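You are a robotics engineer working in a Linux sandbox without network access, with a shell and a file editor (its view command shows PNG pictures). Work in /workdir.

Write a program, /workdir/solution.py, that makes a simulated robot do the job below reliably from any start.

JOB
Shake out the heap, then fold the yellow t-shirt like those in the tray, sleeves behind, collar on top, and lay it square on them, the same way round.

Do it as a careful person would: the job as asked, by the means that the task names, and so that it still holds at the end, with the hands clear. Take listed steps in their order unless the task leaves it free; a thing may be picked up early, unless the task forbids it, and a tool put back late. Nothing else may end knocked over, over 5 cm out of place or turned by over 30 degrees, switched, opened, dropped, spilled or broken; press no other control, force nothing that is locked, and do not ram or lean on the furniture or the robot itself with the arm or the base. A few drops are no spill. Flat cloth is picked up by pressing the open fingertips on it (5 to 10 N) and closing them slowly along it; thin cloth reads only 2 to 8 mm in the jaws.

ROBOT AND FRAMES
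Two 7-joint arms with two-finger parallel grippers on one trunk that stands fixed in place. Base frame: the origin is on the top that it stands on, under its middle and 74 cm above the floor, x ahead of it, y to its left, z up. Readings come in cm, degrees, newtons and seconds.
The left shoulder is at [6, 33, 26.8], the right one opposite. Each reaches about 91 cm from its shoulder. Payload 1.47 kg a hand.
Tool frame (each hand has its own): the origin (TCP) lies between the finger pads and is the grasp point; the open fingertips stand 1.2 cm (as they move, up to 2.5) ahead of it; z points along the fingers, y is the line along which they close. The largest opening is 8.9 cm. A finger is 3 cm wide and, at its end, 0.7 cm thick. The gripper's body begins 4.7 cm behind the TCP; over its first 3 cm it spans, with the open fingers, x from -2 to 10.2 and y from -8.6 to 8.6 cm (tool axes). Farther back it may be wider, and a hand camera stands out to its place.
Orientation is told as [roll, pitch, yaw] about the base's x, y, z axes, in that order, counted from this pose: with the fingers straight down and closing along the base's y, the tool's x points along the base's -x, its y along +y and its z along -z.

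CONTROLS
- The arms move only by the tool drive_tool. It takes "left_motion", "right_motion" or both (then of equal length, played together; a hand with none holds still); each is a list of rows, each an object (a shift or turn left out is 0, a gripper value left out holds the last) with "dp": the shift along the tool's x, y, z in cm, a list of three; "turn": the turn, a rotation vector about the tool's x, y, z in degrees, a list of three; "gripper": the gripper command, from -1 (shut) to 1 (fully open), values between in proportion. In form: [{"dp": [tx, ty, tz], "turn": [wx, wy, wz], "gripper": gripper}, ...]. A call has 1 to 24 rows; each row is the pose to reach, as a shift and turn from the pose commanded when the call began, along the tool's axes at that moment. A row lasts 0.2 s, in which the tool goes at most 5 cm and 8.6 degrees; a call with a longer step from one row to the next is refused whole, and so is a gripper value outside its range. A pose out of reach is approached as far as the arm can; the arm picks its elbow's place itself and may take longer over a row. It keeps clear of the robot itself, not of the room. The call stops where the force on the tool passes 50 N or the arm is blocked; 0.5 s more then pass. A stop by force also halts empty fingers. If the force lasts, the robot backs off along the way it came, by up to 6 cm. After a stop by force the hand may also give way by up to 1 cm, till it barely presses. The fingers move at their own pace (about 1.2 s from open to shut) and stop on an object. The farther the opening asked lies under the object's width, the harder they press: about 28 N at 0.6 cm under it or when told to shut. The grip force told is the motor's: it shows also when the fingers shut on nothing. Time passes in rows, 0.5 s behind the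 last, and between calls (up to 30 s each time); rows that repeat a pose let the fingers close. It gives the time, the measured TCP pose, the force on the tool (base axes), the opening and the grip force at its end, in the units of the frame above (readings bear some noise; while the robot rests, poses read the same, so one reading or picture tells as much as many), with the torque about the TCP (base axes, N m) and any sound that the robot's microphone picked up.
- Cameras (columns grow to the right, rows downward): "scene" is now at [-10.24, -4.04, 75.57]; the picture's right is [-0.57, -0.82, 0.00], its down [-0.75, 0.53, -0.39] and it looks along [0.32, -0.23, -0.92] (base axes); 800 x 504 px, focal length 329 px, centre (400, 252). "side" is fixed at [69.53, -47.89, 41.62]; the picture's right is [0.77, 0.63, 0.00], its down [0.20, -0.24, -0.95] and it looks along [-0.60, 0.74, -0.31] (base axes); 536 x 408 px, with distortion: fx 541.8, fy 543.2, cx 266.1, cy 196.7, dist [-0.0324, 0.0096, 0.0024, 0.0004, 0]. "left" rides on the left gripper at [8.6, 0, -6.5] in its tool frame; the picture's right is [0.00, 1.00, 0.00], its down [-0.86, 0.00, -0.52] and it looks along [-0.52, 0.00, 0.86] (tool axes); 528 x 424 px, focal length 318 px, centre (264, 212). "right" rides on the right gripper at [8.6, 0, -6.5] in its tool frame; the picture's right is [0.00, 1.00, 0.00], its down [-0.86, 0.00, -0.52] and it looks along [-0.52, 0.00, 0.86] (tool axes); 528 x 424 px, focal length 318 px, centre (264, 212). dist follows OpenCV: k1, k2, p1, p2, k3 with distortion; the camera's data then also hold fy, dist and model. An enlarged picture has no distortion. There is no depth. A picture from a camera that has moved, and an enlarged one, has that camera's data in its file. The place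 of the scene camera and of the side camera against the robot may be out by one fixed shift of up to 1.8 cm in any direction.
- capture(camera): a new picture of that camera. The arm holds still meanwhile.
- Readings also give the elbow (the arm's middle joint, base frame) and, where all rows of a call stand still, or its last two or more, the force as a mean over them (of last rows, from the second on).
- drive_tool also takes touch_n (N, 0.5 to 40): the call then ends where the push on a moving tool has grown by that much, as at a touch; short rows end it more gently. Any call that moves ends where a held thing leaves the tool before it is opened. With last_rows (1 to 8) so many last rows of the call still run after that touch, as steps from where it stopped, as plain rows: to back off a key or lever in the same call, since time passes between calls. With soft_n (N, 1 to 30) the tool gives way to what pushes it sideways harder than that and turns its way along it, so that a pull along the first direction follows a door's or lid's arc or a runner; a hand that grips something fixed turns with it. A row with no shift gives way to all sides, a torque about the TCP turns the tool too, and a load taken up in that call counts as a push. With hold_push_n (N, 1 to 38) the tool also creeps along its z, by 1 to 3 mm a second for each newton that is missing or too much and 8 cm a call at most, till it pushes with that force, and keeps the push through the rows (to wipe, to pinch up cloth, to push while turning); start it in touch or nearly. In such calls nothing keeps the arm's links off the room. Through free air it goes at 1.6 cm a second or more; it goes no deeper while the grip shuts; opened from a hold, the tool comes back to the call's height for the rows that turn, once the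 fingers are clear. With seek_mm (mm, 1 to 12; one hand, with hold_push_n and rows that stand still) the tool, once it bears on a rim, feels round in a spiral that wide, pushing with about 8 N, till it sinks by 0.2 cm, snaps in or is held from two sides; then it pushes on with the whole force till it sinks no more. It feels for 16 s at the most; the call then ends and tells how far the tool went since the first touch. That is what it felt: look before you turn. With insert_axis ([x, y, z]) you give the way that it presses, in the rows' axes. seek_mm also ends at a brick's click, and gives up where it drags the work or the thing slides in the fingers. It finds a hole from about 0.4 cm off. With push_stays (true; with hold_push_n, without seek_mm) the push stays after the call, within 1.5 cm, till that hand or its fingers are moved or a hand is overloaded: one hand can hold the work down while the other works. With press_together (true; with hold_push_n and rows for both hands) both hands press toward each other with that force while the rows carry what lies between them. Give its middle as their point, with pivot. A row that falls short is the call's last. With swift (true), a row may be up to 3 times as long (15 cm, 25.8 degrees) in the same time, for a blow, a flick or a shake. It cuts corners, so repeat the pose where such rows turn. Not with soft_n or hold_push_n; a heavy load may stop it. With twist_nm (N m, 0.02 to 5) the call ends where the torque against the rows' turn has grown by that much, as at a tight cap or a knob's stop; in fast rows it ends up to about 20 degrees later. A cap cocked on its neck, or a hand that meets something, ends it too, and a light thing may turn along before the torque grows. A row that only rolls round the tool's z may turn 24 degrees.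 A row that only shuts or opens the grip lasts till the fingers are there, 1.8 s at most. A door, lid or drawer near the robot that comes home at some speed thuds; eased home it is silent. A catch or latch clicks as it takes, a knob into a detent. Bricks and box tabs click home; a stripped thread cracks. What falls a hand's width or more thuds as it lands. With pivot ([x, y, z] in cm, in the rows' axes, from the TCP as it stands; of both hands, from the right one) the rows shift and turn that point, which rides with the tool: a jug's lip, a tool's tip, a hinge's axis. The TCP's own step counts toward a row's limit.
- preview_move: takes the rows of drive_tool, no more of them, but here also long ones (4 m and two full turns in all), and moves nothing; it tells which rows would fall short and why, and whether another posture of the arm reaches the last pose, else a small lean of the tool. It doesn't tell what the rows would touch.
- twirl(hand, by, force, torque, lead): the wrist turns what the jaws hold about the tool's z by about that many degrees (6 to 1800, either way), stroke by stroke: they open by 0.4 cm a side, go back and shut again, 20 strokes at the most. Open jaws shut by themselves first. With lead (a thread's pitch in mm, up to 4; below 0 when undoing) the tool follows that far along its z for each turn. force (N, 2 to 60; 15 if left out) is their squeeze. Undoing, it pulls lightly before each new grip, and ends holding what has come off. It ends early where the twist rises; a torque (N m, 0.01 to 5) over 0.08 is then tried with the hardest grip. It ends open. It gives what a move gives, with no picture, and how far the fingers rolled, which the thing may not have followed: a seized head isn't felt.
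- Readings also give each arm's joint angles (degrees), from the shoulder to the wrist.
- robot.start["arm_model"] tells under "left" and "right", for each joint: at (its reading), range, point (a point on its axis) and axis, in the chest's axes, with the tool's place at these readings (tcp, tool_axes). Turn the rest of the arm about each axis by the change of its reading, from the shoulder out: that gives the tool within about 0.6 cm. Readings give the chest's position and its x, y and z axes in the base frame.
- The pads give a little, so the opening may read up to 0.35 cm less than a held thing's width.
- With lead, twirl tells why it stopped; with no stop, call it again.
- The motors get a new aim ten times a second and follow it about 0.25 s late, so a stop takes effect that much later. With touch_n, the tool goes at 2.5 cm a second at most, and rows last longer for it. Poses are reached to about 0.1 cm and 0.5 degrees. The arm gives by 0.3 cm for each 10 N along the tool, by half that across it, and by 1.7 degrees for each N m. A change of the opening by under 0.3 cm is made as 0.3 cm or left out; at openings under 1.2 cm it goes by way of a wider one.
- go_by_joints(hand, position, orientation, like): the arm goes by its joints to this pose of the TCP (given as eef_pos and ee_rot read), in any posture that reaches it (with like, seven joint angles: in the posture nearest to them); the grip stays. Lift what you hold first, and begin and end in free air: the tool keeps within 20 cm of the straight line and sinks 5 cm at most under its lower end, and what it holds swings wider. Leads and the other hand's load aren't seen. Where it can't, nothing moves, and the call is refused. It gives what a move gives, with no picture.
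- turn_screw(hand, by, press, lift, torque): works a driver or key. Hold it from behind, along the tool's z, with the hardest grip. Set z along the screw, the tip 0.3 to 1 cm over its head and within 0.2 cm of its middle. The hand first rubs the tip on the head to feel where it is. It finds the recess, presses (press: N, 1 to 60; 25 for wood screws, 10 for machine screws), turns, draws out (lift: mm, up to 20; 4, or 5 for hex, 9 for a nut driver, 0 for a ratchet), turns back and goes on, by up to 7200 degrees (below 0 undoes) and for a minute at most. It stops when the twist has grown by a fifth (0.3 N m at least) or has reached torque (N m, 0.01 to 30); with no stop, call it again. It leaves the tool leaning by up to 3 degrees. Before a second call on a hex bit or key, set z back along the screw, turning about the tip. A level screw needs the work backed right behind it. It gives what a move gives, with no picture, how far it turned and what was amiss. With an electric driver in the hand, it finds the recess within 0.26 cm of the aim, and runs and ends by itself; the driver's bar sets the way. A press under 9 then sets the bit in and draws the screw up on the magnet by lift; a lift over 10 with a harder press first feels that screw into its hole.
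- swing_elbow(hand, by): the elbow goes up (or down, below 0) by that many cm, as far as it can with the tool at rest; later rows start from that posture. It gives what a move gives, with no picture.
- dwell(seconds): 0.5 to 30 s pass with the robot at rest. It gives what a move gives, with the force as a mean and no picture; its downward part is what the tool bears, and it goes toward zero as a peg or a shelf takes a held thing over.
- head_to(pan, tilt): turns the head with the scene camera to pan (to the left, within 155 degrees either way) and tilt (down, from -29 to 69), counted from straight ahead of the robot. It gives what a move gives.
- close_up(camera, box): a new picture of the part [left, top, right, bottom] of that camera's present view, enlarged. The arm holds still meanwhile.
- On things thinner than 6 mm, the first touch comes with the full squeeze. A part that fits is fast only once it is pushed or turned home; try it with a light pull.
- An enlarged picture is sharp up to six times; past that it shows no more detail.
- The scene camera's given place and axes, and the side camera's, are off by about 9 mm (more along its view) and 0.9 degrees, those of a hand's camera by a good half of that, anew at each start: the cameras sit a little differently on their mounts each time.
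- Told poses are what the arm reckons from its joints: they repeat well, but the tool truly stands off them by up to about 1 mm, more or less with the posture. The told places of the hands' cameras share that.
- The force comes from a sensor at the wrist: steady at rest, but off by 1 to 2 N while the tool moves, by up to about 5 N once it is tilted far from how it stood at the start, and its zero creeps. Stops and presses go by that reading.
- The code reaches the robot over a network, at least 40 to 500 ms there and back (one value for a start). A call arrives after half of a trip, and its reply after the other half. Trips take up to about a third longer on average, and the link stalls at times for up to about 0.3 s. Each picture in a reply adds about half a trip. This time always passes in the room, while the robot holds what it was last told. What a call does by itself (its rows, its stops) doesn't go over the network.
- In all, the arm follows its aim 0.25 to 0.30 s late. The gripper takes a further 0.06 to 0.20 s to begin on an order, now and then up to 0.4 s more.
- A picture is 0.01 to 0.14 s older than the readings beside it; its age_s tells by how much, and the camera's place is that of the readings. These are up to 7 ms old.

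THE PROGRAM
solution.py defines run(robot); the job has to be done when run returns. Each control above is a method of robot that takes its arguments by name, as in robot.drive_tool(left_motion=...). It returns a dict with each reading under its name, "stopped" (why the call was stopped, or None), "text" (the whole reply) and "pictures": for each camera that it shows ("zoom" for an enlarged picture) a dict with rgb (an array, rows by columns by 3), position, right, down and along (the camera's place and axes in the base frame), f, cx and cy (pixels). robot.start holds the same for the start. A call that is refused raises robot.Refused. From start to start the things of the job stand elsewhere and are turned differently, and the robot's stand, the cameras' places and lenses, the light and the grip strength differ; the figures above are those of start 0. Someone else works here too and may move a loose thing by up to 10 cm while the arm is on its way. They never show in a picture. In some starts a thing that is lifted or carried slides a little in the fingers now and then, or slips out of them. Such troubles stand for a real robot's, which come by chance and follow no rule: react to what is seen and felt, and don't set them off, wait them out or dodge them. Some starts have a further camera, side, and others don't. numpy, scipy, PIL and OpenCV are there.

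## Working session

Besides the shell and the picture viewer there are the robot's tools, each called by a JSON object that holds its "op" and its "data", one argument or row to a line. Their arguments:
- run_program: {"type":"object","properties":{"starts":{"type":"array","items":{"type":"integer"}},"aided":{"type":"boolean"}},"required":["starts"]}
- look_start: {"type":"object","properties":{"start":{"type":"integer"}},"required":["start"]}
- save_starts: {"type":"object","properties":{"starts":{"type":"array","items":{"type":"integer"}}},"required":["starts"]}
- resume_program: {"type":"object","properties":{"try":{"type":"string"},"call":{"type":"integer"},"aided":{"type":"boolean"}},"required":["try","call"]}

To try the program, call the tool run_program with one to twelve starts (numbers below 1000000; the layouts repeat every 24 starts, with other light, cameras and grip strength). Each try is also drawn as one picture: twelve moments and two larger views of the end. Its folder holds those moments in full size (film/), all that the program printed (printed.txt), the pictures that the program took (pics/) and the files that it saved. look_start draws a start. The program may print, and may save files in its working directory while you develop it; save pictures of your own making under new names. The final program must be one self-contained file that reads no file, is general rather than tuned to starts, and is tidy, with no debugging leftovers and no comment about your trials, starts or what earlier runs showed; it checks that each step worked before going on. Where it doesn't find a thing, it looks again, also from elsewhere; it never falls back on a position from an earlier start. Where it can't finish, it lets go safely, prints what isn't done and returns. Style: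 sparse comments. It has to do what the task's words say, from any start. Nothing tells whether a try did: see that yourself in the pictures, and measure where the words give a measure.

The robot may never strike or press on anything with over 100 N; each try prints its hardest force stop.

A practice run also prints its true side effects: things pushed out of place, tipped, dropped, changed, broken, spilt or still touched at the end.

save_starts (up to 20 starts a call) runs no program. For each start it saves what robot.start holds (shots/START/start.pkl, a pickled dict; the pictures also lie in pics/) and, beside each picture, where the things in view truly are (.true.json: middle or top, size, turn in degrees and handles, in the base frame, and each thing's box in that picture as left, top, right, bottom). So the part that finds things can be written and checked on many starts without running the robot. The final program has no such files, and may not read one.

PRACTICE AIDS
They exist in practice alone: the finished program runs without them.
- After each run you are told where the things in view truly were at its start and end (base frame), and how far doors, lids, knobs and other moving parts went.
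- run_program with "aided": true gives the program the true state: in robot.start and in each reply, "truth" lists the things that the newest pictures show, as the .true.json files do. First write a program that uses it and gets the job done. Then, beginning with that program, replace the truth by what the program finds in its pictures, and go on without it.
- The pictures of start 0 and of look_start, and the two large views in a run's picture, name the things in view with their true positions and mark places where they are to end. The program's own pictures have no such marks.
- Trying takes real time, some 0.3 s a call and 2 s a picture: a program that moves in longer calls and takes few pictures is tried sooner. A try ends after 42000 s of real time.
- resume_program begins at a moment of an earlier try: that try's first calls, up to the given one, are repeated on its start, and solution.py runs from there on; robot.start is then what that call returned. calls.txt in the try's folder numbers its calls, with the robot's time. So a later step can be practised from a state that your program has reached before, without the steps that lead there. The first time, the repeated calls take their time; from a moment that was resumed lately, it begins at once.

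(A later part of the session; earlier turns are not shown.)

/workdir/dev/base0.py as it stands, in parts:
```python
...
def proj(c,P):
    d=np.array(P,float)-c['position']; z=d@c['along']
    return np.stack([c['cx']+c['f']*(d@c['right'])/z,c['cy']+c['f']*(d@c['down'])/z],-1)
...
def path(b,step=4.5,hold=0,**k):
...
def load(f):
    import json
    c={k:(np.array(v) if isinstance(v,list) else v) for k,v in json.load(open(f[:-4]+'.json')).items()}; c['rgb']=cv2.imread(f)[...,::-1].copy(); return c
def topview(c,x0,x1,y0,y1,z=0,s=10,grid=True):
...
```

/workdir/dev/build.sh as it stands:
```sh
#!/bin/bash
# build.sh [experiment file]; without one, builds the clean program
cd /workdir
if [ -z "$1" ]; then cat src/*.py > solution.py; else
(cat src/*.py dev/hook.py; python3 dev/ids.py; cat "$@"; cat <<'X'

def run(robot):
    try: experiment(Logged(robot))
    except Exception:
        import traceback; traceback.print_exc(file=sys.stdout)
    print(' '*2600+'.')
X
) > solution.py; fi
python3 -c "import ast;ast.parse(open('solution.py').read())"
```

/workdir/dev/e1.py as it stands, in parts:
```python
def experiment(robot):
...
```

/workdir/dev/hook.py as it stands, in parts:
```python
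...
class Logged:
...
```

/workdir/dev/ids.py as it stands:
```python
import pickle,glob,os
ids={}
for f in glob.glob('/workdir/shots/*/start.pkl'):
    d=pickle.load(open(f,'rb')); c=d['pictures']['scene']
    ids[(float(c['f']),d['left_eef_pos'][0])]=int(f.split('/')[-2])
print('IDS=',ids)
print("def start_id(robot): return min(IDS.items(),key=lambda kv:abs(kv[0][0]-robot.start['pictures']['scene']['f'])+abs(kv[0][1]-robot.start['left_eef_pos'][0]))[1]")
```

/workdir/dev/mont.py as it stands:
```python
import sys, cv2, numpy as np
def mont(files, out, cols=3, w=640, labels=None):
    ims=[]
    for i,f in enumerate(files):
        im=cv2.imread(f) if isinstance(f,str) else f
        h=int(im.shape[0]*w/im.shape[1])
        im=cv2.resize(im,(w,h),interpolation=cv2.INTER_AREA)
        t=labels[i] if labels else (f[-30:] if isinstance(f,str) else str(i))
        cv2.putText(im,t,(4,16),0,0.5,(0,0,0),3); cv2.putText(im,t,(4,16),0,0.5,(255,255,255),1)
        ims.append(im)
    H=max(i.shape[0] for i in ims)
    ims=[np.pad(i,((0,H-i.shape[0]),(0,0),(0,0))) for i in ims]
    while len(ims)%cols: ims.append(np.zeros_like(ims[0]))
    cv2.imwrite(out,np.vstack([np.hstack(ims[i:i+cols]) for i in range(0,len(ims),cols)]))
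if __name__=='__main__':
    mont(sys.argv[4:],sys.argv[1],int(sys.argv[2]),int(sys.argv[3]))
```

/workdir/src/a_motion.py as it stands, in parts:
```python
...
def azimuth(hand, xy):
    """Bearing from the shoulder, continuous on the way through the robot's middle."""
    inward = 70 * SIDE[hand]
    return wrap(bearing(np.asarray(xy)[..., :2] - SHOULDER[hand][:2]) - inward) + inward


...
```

{"op": "run_program", "data": {
  "starts": [0,1,2,3,5,7,10,17,18,19,20,22],
  "aided": true
}}

```text
start 0: the program ran to its end; ended at 26 s after 20 calls; force stops 0; side effects: none; picture: runs/008_start0/film.png
truly, at the start (base frame, cm): yellow t-shirt middle [9.1, -15.7, 3.2], its own corners (two of the hem, then the upper outer ends) [[9.5, -23.6, 0.1], [8.6, -16.4, 0.1], [18.9, -10.8, 0.1], [1.4, -21.2, 0.1]], the middle of its top edge [11.3, -7.3, 0.5], 20% lying open
truly, at the end (base frame, cm): yellow t-shirt middle [9.1, -15.7, 3.2], its own corners (two of the hem, then the upper outer ends) [[9.5, -23.6, 0.1], [8.6, -16.4, 0.1], [18.9, -10.8, 0.1], [1.4, -21.2, 0.1]], the middle of its top edge [11.3, -7.3, 0.5], 20% lying open; folded green t-shirt middle [-31.0, -20.8, 3.6], turned -18.0 degrees; folded blue t-shirt middle [-31.6, -21.0, 1.5], turned -21.0 degrees; clothes tray middle [-31.4, -21.0, 1.3], turned -110.0 degrees
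                                                                                                                                                                                                                                                                                                                                                                                                                                                                                                                                                                                                                                                                                                                                                                                                                                                                                                                                                                                                                                                                                                                                                                                                                                                                                                                                                                                                                                                                                                                                                                                                                                                                                                                                                                                                                                                                                                                                                                                                                                                                                                                                                                                                                                                                                                                                                                                                                                                                                                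                                                                                                  .

start 1: the program ran to its end; ended at 24 s after 19 calls; force stops 0; side effects: none; picture: runs/008_start1/film.png
truly, at the start (base frame, cm): yellow t-shirt middle [14.1, -15.7, 3.2], its own corners (two of the hem, then the upper outer ends) [[14.5, -23.6, 0.1], [13.6, -16.4, 0.1], [23.9, -10.8, 0.1], [6.4, -21.2, 0.1]], the middle of its top edge [16.3, -7.3, 0.5], 20% lying open
truly, at the end (base frame, cm): yellow t-shirt middle [14.1, -15.7, 3.2], its own corners (two of the hem, then the upper outer ends) [[14.5, -23.6, 0.1], [13.6, -16.4, 0.1], [23.9, -10.8, 0.1], [6.4, -21.2, 0.1]], the middle of its top edge [16.3, -7.3, 0.5], 20% lying open; folded green t-shirt middle [-21.3, -22.2, 3.6], turned 9.0 degrees; folded blue t-shirt middle [-22.2, -22.2, 1.5], turned 6.0 degrees; clothes tray middle [-21.5, -22.5, 1.3], turned -82.0 degrees
                                                                                                                                                                                                                                                                                                                                                                                                                                                                                                                                                                                                                                                                                                                                                                                                                                                                                                                                                                                                                                                                                                                                                                                                                                                                                                                                                                                                                                                         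                                                                                                                                                                                                                                                                                                                                                                                                                                                                                                                                                                                                                                                                                                                                                                                                                                                                                                                                                                                                                                                                                                                                         .

start 2: the program ran to its end; ended at 22 s after 20 calls; force stops 0; side effects: none; picture: runs/008_start2/film.png
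truly, at the start (base frame, cm): yellow t-shirt middle [14.1, -15.7, 3.2], its own corners (two of the hem, then the upper outer ends) [[14.5, -23.6, 0.1], [13.6, -16.4, 0.1], [23.9, -10.8, 0.1], [6.4, -21.2, 0.1]], the middle of its top edge [16.3, -7.3, 0.5], 20% lying open
truly, at the end (base frame, cm): yellow t-shirt middle [14.1, -15.7, 3.2], its own corners (two of the hem, then the upper outer ends) [[14.5, -23.6, 0.1], [13.6, -16.4, 0.1], [23.9, -10.8, 0.1], [6.4, -21.2, 0.1]], the middle of its top edge [16.3, -7.3, 0.5], 20% lying open; folded green t-shirt middle [-24.1, -21.2, 3.6], turned 25.0 degrees; folded blue t-shirt middle [-24.2, -21.5, 1.5], turned 22.0 degrees; clothes tray middle [-24.3, -21.6, 1.3], turned -66.0 degrees
                                                                                                                                                                                                                                                                                                                                                                                                                                                                                                                                                                                                                                                                                                                                                                                                                                                                                                                                                                                                                                                                                                                                                                                                                                                                                                                                                                                                                                                                                                                                                                                                                                                                                                    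                                                                                                                                                                                                                                                                                                                                                                                                                                                                                                                                                                                                                                                                                                                                                                                                                                                                                              .

start 3: the program ran to its end; ended at 22 s after 16 calls; force stops 0; side effects: none; picture: runs/008_start3/film.png
truly, at the start (base frame, cm): yellow t-shirt middle [40.7, 9.1, 3.2], its own corners (two of the hem, then the upper outer ends) [[48.6, 9.6, 0.1], [41.4, 8.7, 0.1], [35.8, 18.9, 0.1], [46.2, 1.4, 0.1]], the middle of its top edge [32.3, 11.3, 0.5], 20% lying open; folded green t-shirt middle [45.3, -28.7, 3.6], turned 66.0 degrees
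truly, at the end (base frame, cm): yellow t-shirt middle [40.7, 9.1, 3.2], its own corners (two of the hem, then the upper outer ends) [[48.6, 9.6, 0.1], [41.4, 8.7, 0.1], [35.8, 18.9, 0.1], [46.2, 1.4, 0.1]], the middle of its top edge [32.3, 11.3, 0.5], 20% lying open; folded green t-shirt middle [45.3, -28.7, 3.6], turned 66.0 degrees; folded blue t-shirt middle [45.5, -29.6, 1.5], turned 63.0 degrees; clothes tray middle [45.4, -29.1, 1.3], turned -25.0 degrees
                                                                                                                                                                                                                                                                                                                                                                                                                                                                                                                                                                                                                                                                                                                                                                                                                                                                                                                                                                                                                                                                                                                                                                                                                                                                                                                                                                                                                                                                                                                                                                                                                                                                                                                                                                                                                                                                                                                                                                                                         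                                                                                                                                                                                                                                                                                                                                                                                                                                                                                                                                                                                         .

start 5: the program ran to its end; ended at 22 s after 15 calls; force stops 0; side effects: none; picture: runs/008_start5/film.png
truly, at the start (base frame, cm): yellow t-shirt middle [14.1, -15.7, 3.2], its own corners (two of the hem, then the upper outer ends) [[14.5, -23.6, 0.1], [13.6, -16.4, 0.1], [23.9, -10.8, 0.1], [6.4, -21.2, 0.1]], the middle of its top edge [16.3, -7.3, 0.5], 20% lying open
truly, at the end (base frame, cm): yellow t-shirt middle [14.1, -15.7, 3.2], its own corners (two of the hem, then the upper outer ends) [[14.5, -23.6, 0.1], [13.6, -16.4, 0.1], [23.9, -10.8, 0.1], [6.4, -21.2, 0.1]], the middle of its top edge [16.3, -7.3, 0.5], 20% lying open
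                                                                                                                                                                                                                                                                                                                                                                                                                                                                                                                                                                                                                                                                                                                                                                                                                                                                                                                                                                                                                                                                                                                                                                                                                                                                                                                                                                                                                                                                                                                                                                                                                                                                                                                                                                                                                                                                                                                                                                                                                                                                                                                                                                                                                                                                                                                                                                                                                                                                                                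                                                                                                  .

start 7: the program ran to its end; ended at 23 s after 20 calls; force stops 0; side effects: none; picture: runs/008_start7/film.png
truly, at the start (base frame, cm): yellow t-shirt middle [14.1, -15.7, 3.2], its own corners (two of the hem, then the upper outer ends) [[14.5, -23.6, 0.1], [13.6, -16.4, 0.1], [23.9, -10.8, 0.1], [6.4, -21.2, 0.1]], the middle of its top edge [16.3, -7.3, 0.5], 20% lying open
truly, at the end (base frame, cm): yellow t-shirt middle [14.1, -15.7, 3.2], its own corners (two of the hem, then the upper outer ends) [[14.5, -23.6, 0.1], [13.6, -16.4, 0.1], [23.9, -10.8, 0.1], [6.4, -21.2, 0.1]], the middle of its top edge [16.3, -7.3, 0.5], 20% lying open; folded green t-shirt middle [-28.1, -21.4, 3.6], turned -5.0 degrees; folded blue t-shirt middle [-28.0, -21.5, 1.5], turned -8.0 degrees; clothes tray middle [-28.5, -21.6, 1.3], turned -97.0 degrees
                                                                                                                                                                                                                                                                                                                                                                                                                                                                                                                                                                                                                                                                                                                                                                                                                                                                                                                                                                                                                                                                                                                                                                                                                                                                                                                                                                                                                                                       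                                                                                                                                                                                                                                                                                                                                                                                                                                                                                                                                                                                                                                                                                                                                                                                                                                                                                                                                                                                                                                                                                                                                           .

start 10: the program ran to its end; ended at 20 s after 15 calls; force stops 0; side effects: none; picture: runs/008_start10/film.png
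truly, at the start (base frame, cm): yellow t-shirt middle [14.1, -15.7, 3.2], its own corners (two of the hem, then the upper outer ends) [[14.5, -23.6, 0.1], [13.6, -16.4, 0.1], [23.9, -10.8, 0.1], [6.4, -21.2, 0.1]], the middle of its top edge [16.3, -7.3, 0.5], 20% lying open
truly, at the end (base frame, cm): yellow t-shirt middle [14.1, -15.7, 3.2], its own corners (two of the hem, then the upper outer ends) [[14.5, -23.6, 0.1], [13.6, -16.4, 0.1], [23.9, -10.8, 0.1], [6.4, -21.2, 0.1]], the middle of its top edge [16.3, -7.3, 0.5], 20% lying open
                                                                                                                                                                                                                                                                                                                                                                                                                                                                                                                                                                                                                                                                                                                                                                                                                                                                                                                                                                                                                                                                                                                                                                                                                                                                                                                                                                                                                                                                                                                                                                                                                                                                                                                                                                                                                                                                                                              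                                                                                                                                                                                                                                                                                                                                                                                                                                                                                                                                                                                                                                                                                    .

start 17: the program ran to its end; ended at 20 s after 15 calls; force stops 0; side effects: none; picture: runs/008_start17/film.png
truly, at the start (base frame, cm): yellow t-shirt middle [14.1, -15.7, 3.2], its own corners (two of the hem, then the upper outer ends) [[14.5, -23.6, 0.1], [13.6, -16.4, 0.1], [23.9, -10.8, 0.1], [6.4, -21.2, 0.1]], the middle of its top edge [16.3, -7.3, 0.5], 20% lying open
truly, at the end (base frame, cm): yellow t-shirt middle [14.1, -15.7, 3.2], its own corners (two of the hem, then the upper outer ends) [[14.5, -23.6, 0.1], [13.6, -16.4, 0.1], [23.9, -10.8, 0.1], [6.4, -21.2, 0.1]], the middle of its top edge [16.3, -7.3, 0.5], 20% lying open
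                                                                                                                                                                                                                                                                                                                                                                                                                                                                                                                                                                                                                                                                                                                                                                                                                                                                                                                                                                                                                                                                                                                                                                                                                                                                                                                                                                                                                                                                                                                                                                                                                                                                                                                                                                                                                                                                                                                                                                                                                                                                                                                                                                                                                                                                                                                                                                                                                                                                                                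                                                                                                  .

start 18: the program ran to its end; ended at 17 s after 15 calls; force stops 0; side effects: none; picture: runs/008_start18/film.png
truly, at the start (base frame, cm): yellow t-shirt middle [40.7, 9.1, 3.2], its own corners (two of the hem, then the upper outer ends) [[48.6, 9.6, 0.1], [41.4, 8.7, 0.1], [35.8, 18.9, 0.1], [46.2, 1.4, 0.1]], the middle of its top edge [32.3, 11.3, 0.5], 20% lying open
truly, at the end (base frame, cm): yellow t-shirt middle [40.7, 9.1, 3.2], its own corners (two of the hem, then the upper outer ends) [[48.6, 9.6, 0.1], [41.4, 8.7, 0.1], [35.8, 18.9, 0.1], [46.2, 1.4, 0.1]], the middle of its top edge [32.3, 11.3, 0.5], 20% lying open; folded green t-shirt middle [43.8, -33.0, 3.6], turned 81.0 degrees; folded blue t-shirt middle [44.0, -32.9, 1.5], turned 78.0 degrees; clothes tray middle [44.0, -33.4, 1.3], turned -11.0 degrees
                                                                                                                                                                                                                                                                                                                                                                                                                                                                                                                                                                                                                                                                                                                                                                                                                                                                                                                                                                                                                                                                                                                                                                                                                                                                                                                                                                                                                                                                        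                                                                                                                                                                                                                                                                                                                                                                                                                                                                                                                                                                                                                                                                                                                                                                                                                                                                                                                                                                                                                                                                                                                          .

start 19: the program ran to its end; ended at 16 s after 15 calls; force stops 0; side effects: none; picture: runs/008_start19/film.png
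truly, at the start (base frame, cm): yellow t-shirt middle [19.1, -15.7, 3.2], its own corners (two of the hem, then the upper outer ends) [[19.5, -23.6, 0.1], [18.6, -16.4, 0.1], [28.9, -10.8, 0.1], [11.4, -21.2, 0.1]], the middle of its top edge [21.3, -7.3, 0.5], 20% lying open
truly, at the end (base frame, cm): yellow t-shirt middle [19.1, -15.7, 3.2], its own corners (two of the hem, then the upper outer ends) [[19.5, -23.6, 0.1], [18.6, -16.4, 0.1], [28.9, -10.8, 0.1], [11.4, -21.2, 0.1]], the middle of its top edge [21.3, -7.3, 0.5], 20% lying open
                                                                                                                                                                                                                                                                                                                                                                                                                                                                                                                                                                                                                                                                                                                                                                                                                                                                                                                                                                                                                                                                                                                                                                                                                                                                                                                                                                                                                                                                                                                                                                                                                                                                                                                                                                                                                                                                                                            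                                                                                                                                                                                                                                                                                                                                                                                                                                                                                                                                                                                                                                                                                      .

start 20: the program ran to its end; ended at 15 s after 15 calls; force stops 0; side effects: none; picture: runs/008_start20/film.png
truly, at the start (base frame, cm): yellow t-shirt middle [41.3, 10.9, 3.2], its own corners (two of the hem, then the upper outer ends) [[33.4, 10.5, 0.1], [40.6, 11.4, 0.1], [46.2, 1.1, 0.1], [35.8, 18.6, 0.1]], the middle of its top edge [49.7, 8.7, 0.5], 21% lying open; folded green t-shirt middle [40.1, -29.8, 3.6], turned 111.0 degrees
truly, at the end (base frame, cm): yellow t-shirt middle [41.3, 10.9, 3.2], its own corners (two of the hem, then the upper outer ends) [[33.4, 10.5, 0.1], [40.6, 11.4, 0.1], [46.2, 1.1, 0.1], [35.8, 18.6, 0.1]], the middle of its top edge [49.7, 8.7, 0.5], 21% lying open; folded green t-shirt middle [40.1, -29.8, 3.6], turned 111.0 degrees; folded blue t-shirt middle [40.3, -30.2, 1.5], turned 109.0 degrees; clothes tray middle [40.4, -30.0, 1.3], turned 20.0 degrees
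                                                                                                                                                                                                                                                                                                                                                                                                                                                                                                                                                                                                                                                                                                                                                                                                                                                                                                                                                                                                                                                                                                                                                                                                                                                                                                                                                                                                                                                                                                                                                                                                                                                                                                                                                                                                                                                                                                                                                                                                                                                                                                                                                                                                                                                                                                                                                                                                                                                                                                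                                                                                                  .

start 22: the program ran to its end; ended at 20 s after 16 calls; force stops 0; side effects: none; picture: runs/008_start22/film.png
truly, at the start (base frame, cm): yellow t-shirt middle [59.1, -20.7, 3.2], its own corners (two of the hem, then the upper outer ends) [[59.5, -28.6, 0.1], [58.6, -21.4, 0.1], [68.9, -15.8, 0.1], [51.4, -26.2, 0.1]], the middle of its top edge [61.3, -12.3, 0.5], 20% lying open; folded green t-shirt middle [31.4, -22.1, 3.6], turned 14.0 degrees; folded blue t-shirt middle [30.5, -22.2, 1.5], turned 11.0 degrees; clothes tray middle [31.2, -22.4, 1.3], turned -78.0 degrees
truly, at the end (base frame, cm): yellow t-shirt middle [59.1, -20.7, 3.2], its own corners (two of the hem, then the upper outer ends) [[59.5, -28.6, 0.1], [58.6, -21.4, 0.1], [68.9, -15.8, 0.1], [51.4, -26.2, 0.1]], the middle of its top edge [61.3, -12.3, 0.5], 20% lying open; folded green t-shirt middle [31.4, -22.1, 3.6], turned 14.0 degrees; folded blue t-shirt middle [30.5, -22.2, 1.5], turned 11.0 degrees; clothes tray middle [31.2, -22.4, 1.3], turned -78.0 degrees
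                                                                                                                                                                                                                                                                                                                                                                                                                                                                                                                                                                                                                                                                                                                                                                                                                                                                                                                                                                                                                                                                                                                                                                                                                                                                                                                                                                                                                                                                                                                                                                                                                                                                                                                                                                                                                                                                                                                                                                                                                                                                                                                                                                                                                                                                                                                                                                                                                                                                                                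                                                                                                  .
```

```bash
cd /workdir; cut -c1-250 runs/008_start1/printed.txt | head -50; grep -h -E 'short|REFUSED|stopped|Error' runs/008_*/printed.txt | cut -c1-250; cat > dev/off.py <<'E'
import glob, pickle, sys, os
sys.path.insert(0,'/workdir/dev')
for _f in sorted(glob.glob('/workdir/src/*.py')): exec(compile(open(_f).read(),_f,'exec'))
from mont import mont
np.set_printoptions(suppress=True, precision=2, linewidth=200)
def P(run,n):
    d=pickle.load(open(f'/workdir/runs/{run}/p%03d.pkl'%n,'rb')); d['rgb']=cv2.imdecode(d['rgb'],1); return d
def pics(run): return sorted(int(os.path.basename(f)[1:4]) for f in glob.glob(f'/workdir/runs/{run}/p[0-9]*.pkl'))
def bgr(a): return np.ascontiguousarray(a[...,::-1])
E
ls runs/008_start1; python3 - <<'E'
exec(open('dev/off.py').read())
ims=[bgr(P('008_start1',n)['rgb']) for n in pics('008_start1')]
for r in ('008_start17','008_start22'): ims+=[bgr(P(r,n)['rgb']) for n in pics(r)[:3:2]]
mont(ims,'view/a.jpg',3,600)
E
```

```text
#1 drive_tool [12] {'swift': True} T8 t 3.2  
     l [30.0, 50.02, 24.05] [-0.1, -0.1, -144.5] [0.0, -0.1, -0.1] 4.0 0.1 [-24 -36 -10 146  -6  70   6]
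     r [29.97, -50.02, 24.01] [0.1, -0.2, 144.6] [0.1, 0.1, -0.2] 4.03 0.0 [-12 -38 -19 146 -12  71  12]
     T [[[14.5, -23.6, 0.1], [13.6, -16.4, 0.1], [23.9, -10.8, 0.1], [6.4, -21.2, 0.1]], [16.3, -7.3, 0.5], 0.2, 11.1]
#2 go_by_joints [] {'hand': 'right'} T13 t 4.8  
     r [29.99, -50.04, 23.97] [0.1, 0.1, 144.8] [0.0, -0.4, 0.4] 4.03 0.0 [-35 -36  -1 147   0  69   0]
#3 head_to [] {'pan': 0, 'tilt': 62} T18 t 6.4  
#4 capture [] {'camera': 'scene'} T21 t None  
#5 preview_move [4] {} T22 t None  every row is in reach
10.955768392060687 True
#6 drive_tool [4] {'swift': True} T26 t 8.6  
     l [32.01, 31.42, 4.96] [34.8, 0.0, -179.7] [-0.5, 0.4, -0.3] 0.0 20.2 [  9  -9 -28 163  43  45 -54]
     r [31.95, -31.34, 11.11] [-35.1, -0.3, 179.8] [-0.1, -0.3, 0.0] 0.0 20.1 [-10 -21 -12 162  34  58 -43]
[32.  31.4  5.   0.3 -0.2 34.8  0. ] [32.  31.4  5.   0.   0.  35.   0. ]
#7 close_up [] {'camera': 'scene', 'box': [206, 205, 340, 289]} T28 t None  
[ 32.  -31.3  11.1  -0.3   0.1 -35.1   0. ] [ 32.  -31.4  11.    0.    0.  -35.    0. ]
#8 close_up [] {'camera': 'scene', 'box': [467, 192, 601, 276]} T30 t None  
#9 preview_move [4] {} T31 t None  every row is in reach
10.4726905745263 True
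#10 drive_tool [4] {'swift': True} T40 t 11.9  
     l [31.99, 13.45, 18.02] [35.3, 0.2, 179.9] [0.0, 0.3, -0.1] 0.0 20.4 [ 21 -34  -2 162  45  48 -10]
     r [32.0, -13.4, 17.89] [-35.2, 0.2, -179.8] [0.0, -0.2, -0.3] 0.0 20.0 [  7 -34  11 162  52  54 -16]
[32.  13.4 18.  -0.2 -0.1 35.3  0. ] [32.  13.4 18.   0.   0.  35.   0. ]
#11 close_up [] {'camera': 'scene', 'box': [273, 174, 407, 258]} T42 t None  
[ 32.  -13.4  17.9   0.3  -0.1 -35.2   0. ] [ 32.  -13.4  18.    0.    0.  -35.    0. ]
#12 close_up [] {'camera': 'scene', 'box': [391, 175, 525, 259]} T44 t None  
#13 drive_tool [8] {'swift': True} T51 t 15.1  
     l [30.05, 50.03, 24.11] [0.2, -0.2, -144.7] [-0.3, 0.1, 0.1] 4.0 0.1 [-20 -37 -13 146  -8  70   8]
     r [29.87, -49.95, 24.15] [-0.3, 0.1, 144.7] [-0.2, 0.1, -0.3] 4.0 0.1 [-32 -36  -3 147  -1  70   1]
#14 head_to [] {'pan': -110, 'tilt': 69} T56 t 17.6  
#15 capture [] {'camera': 'scene'} T58 t None  
#16 preview_move [6] {} T62 t None  right hand would fall short: row 6 (row 6: the arm would meet the robot's body; short by 20.4 cm and 160.0 degrees; another posture of the arm reaches the last pose)
[ 14.8  13.6  14.   11.7  10.7  11.1   9.3   8.6   8.    5.    2.9   3.5   4.5   7.8   4.1   2.3  -1.6  -1.3  -1.1  -3.9  -7.1 -11.2 -15.9 -20.4 -24.  -26.8] False
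#17 drive_tool [24] {'swift': True} T73 t 23.1  
     r [-5.24, -49.01, 20.45] [-0.1, -0.2, -50.7] [-0.1, -0.3, -0.4] 0.0 19.4 [ -25 -116  -38  155  -50  134 -175]
     ! right hand out of reach, approached as far as the arm can: row 20 (row 20: joint 2, 7 at its end (1 is at the shoulder); short by 3.9 cm and 4.0 degrees)
[ -5.2 -49.   20.5 129.3  -0.    0.2   0. ]
#18 close_up [] {'camera': 'scene', 'box': [190, 144, 324, 228]} T75 t None  
#19 capture [] {'camera': 'scene'} T77 t None  
                                                                                                                                                                                                                                                          
#17 preview_move [6] {} T67 t None  right hand would fall short: row 6 (row 6: the arm would meet the robot's body; short by 20.0 cm and 158.0 degrees; another posture of the arm reaches the last pose)
     ! right hand out of reach, approached as far as the arm can: row 20 (row 20: joint 2, 7 at its end (1 is at the shoulder); short by 3.9 cm and 4.0 degrees)
#16 preview_move [6] {} T62 t None  right hand would fall short: row 6 (row 6: the arm would meet the robot's body; short by 20.4 cm and 160.0 degrees; another posture of the arm reaches the last pose)
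     ! right hand out of reach, approached as far as the arm can: row 20 (row 20: joint 2, 7 at its end (1 is at the shoulder); short by 3.9 cm and 4.0 degrees)
#17 preview_move [6] {} T55 t None  right hand would fall short: row 6 (row 6: the arm would meet the robot's body; short by 20.4 cm and 160.0 degrees; another posture of the arm reaches the last pose)
     ! right hand out of reach, approached as far as the arm can: row 20 (row 20: joint 2, 7 at its end (1 is at the shoulder); short by 4.0 cm and 4.0 degrees)
#17 preview_move [6] {} T67 t None  right hand would fall short: row 6 (row 6: the arm would meet the robot's body; short by 20.0 cm and 158.0 degrees; another posture of the arm reaches the last pose)
     ! right hand out of reach, approached as far as the arm can: row 20 (row 20: joint 2, 7 at its end (1 is at the shoulder); short by 4.0 cm and 4.0 degrees)
calls.txt
film
film.png
p004.pkl
p007.pkl
p008.pkl
p011.pkl
p012.pkl
p015.pkl
p018.pkl
p019.pkl
pics
printed.txt
rec.pkl
solution.py
```

View /workdir/view/a.jpg

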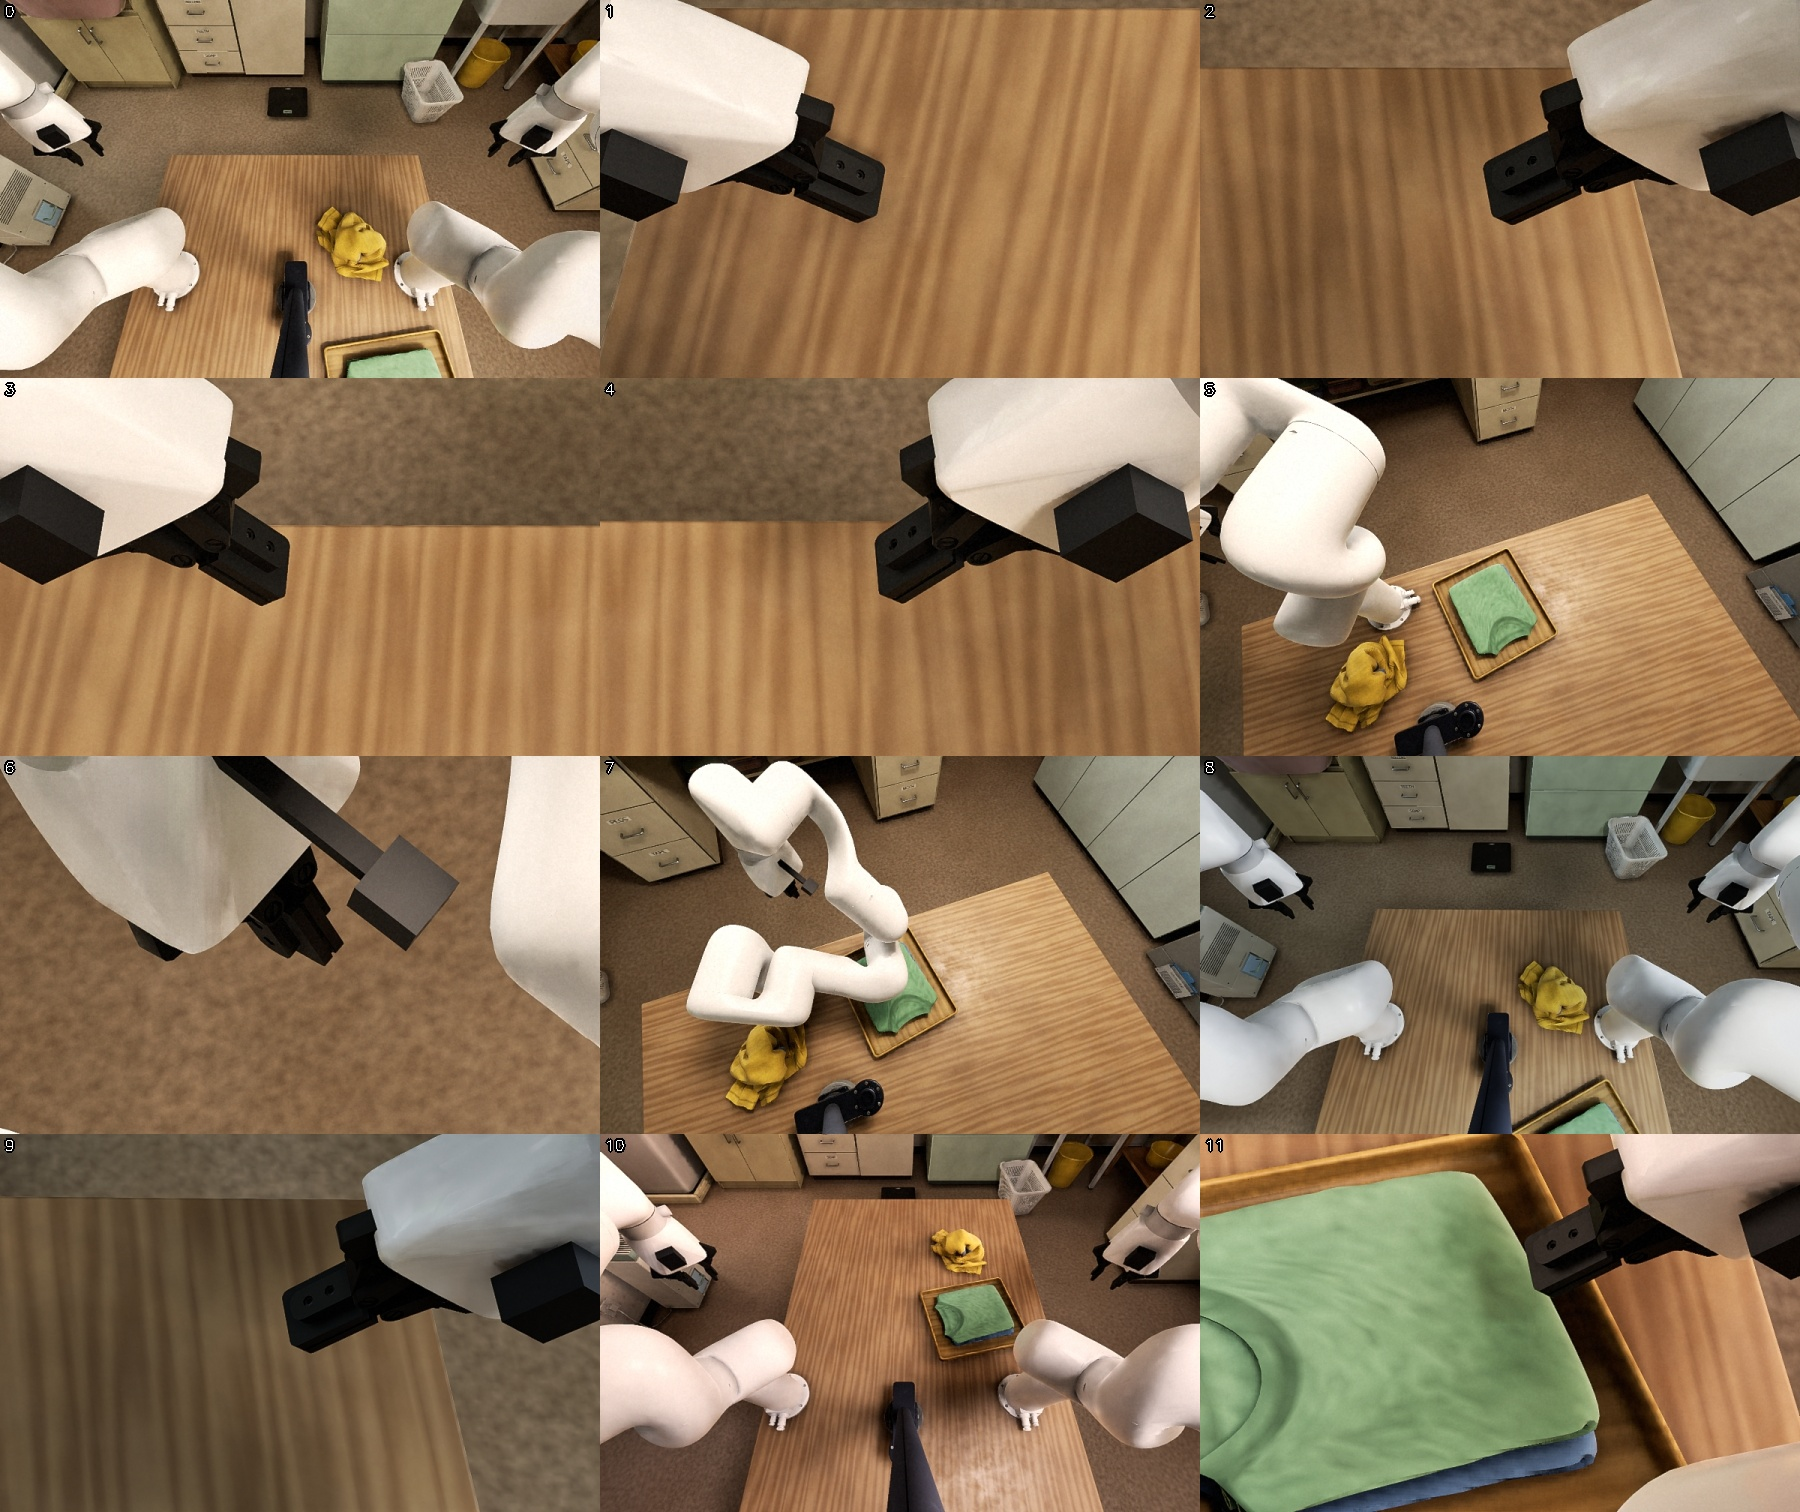

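```bash
cd /workdir; sed -i 's/inward = 70 \* SIDE\[hand\]/inward = -70 * SIDE[hand]/' src/a_motion.py
python3 - <<'E'
s=open('/workdir/dev/build.sh').read()
s=s.replace("""    try: experiment(Logged(robot))""","""    out=sys.stdout; sys.stdout=open('log.txt','w',buffering=1)
    try: experiment(Logged(robot))""").replace("""    print(' '*2600+'.')""","""    sys.stdout.close(); sys.stdout=out""")
open('/workdir/dev/build.sh','w').write(s)
E
python3 - <<'E'
exec(open('dev/off.py').read())
from base0 import topview, proj
import json
def hs(px):
    h=cv2.cvtColor(px.reshape(-1,1,3).astype(np.float32)/255,cv2.COLOR_RGB2HSV).reshape(-1,3); return h
for f in sorted(glob.glob('runs/008_*')):
    r=f[5:]; c=P(r,pics(r)[0]); im=c['rgb'].astype(np.float32)
    def patch(p,k):
        u=proj(c,p).astype(int); return im[u[1]-k:u[1]+k,u[0]-k:u[0]+k].reshape(-1,3)
    w=np.median(np.r_[patch([6,33,30],8),patch([6,-33,30],8)],0); g=w.mean()/w
    y=[t for t in c['truth'] if 'yellow' in t['name']][0]['centre']
    Y=hs(patch(y,13)*g); W=hs(patch([18,14,0],30)*g); F=hs(patch([70,50,0],8)*g)
    print(r,w,'Y',np.percentile(Y[:,0],[3,50,97]).round(),np.percentile(Y[:,1],[3,50]),'W',np.percentile(W[:,0],[1,50,99]).round(),np.percentile(W[:,1],[1,50,99]),np.median(W[:,2]).round(2),'F',np.median(F,0))
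ims=[]
for f in sorted(glob.glob('runs/008_*')):
    r=f[5:]; c=P(r,pics(r)[0]); ims.append(topview(c,-5,105,-65,65,0,3,False))
mont(ims,'view/a.jpg',4,390)
E
```

```text
008_start0 [174.  165.  162.5] Y [40. 48. 52.] [0.62 0.69] W [26. 30. 33.] [0.38 0.45 0.55] 0.47 F [33.7   0.37  0.34]
008_start1 [229. 217. 205.] Y [42. 46. 50.] [0.63 0.74] W [28. 32. 36.] [0.41 0.48 0.56] 0.64 F [33.75  0.34  0.49]
008_start10 [154.  152.5 153.5] Y [41. 45. 47.] [0.68 0.74] W [28. 30. 33.] [0.36 0.41 0.48] 0.46 F [34.14  0.32  0.38]
008_start17 [189. 194. 196.] Y [43. 45. 47.] [0.67 0.75] W [29. 31. 33.] [0.43 0.48 0.54] 0.48 F [34.56  0.34  0.34]
008_start18 [250.5 250.5 250. ] Y [27. 46. 49.] [0.63 0.71] W [27. 30. 32.] [0.37 0.42 0.5 ] 0.67 F [30.7   0.37  0.39]
008_start19 [177. 170. 156.] Y [33. 41. 43.] [0.65 0.88] W [28. 30. 33.] [0.41 0.48 0.58] 0.53 F [34.83  0.39  0.28]
008_start2 [203. 198. 191.] Y [43. 46. 49.] [0.63 0.73] W [26. 29. 33.] [0.4  0.46 0.53] 0.58 F [32.45  0.35  0.59]
008_start20 [241. 244. 247.] Y [22. 44. 45.] [0.62 0.75] W [26. 28. 31.] [0.42 0.48 0.54] 0.6 F [26.77  0.43  0.38]
008_start22 [208. 187. 179.] Y [19. 41. 51.] [0.4  0.75] W [27. 30. 34.] [0.39 0.45 0.53] 0.61 F [28.89  0.39  0.49]
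008_start3 [245. 245. 238.] Y [29. 40. 49.] [0.66 0.78] W [29. 31. 34.] [0.42 0.47 0.55] 0.65 F [30.99  0.43  0.4 ]
008_start5 [139.  131.  127.5] Y [41. 43. 47.] [0.69 0.77] W [26. 29. 32.] [0.44 0.51 0.61] 0.48 F [32.01  0.42  0.26]
008_start7 [200. 201. 200.] Y [42. 46. 49.] [0.62 0.71] W [28. 32. 36.] [0.34 0.4  0.46] 0.62 F [34.94  0.33  0.51]
```

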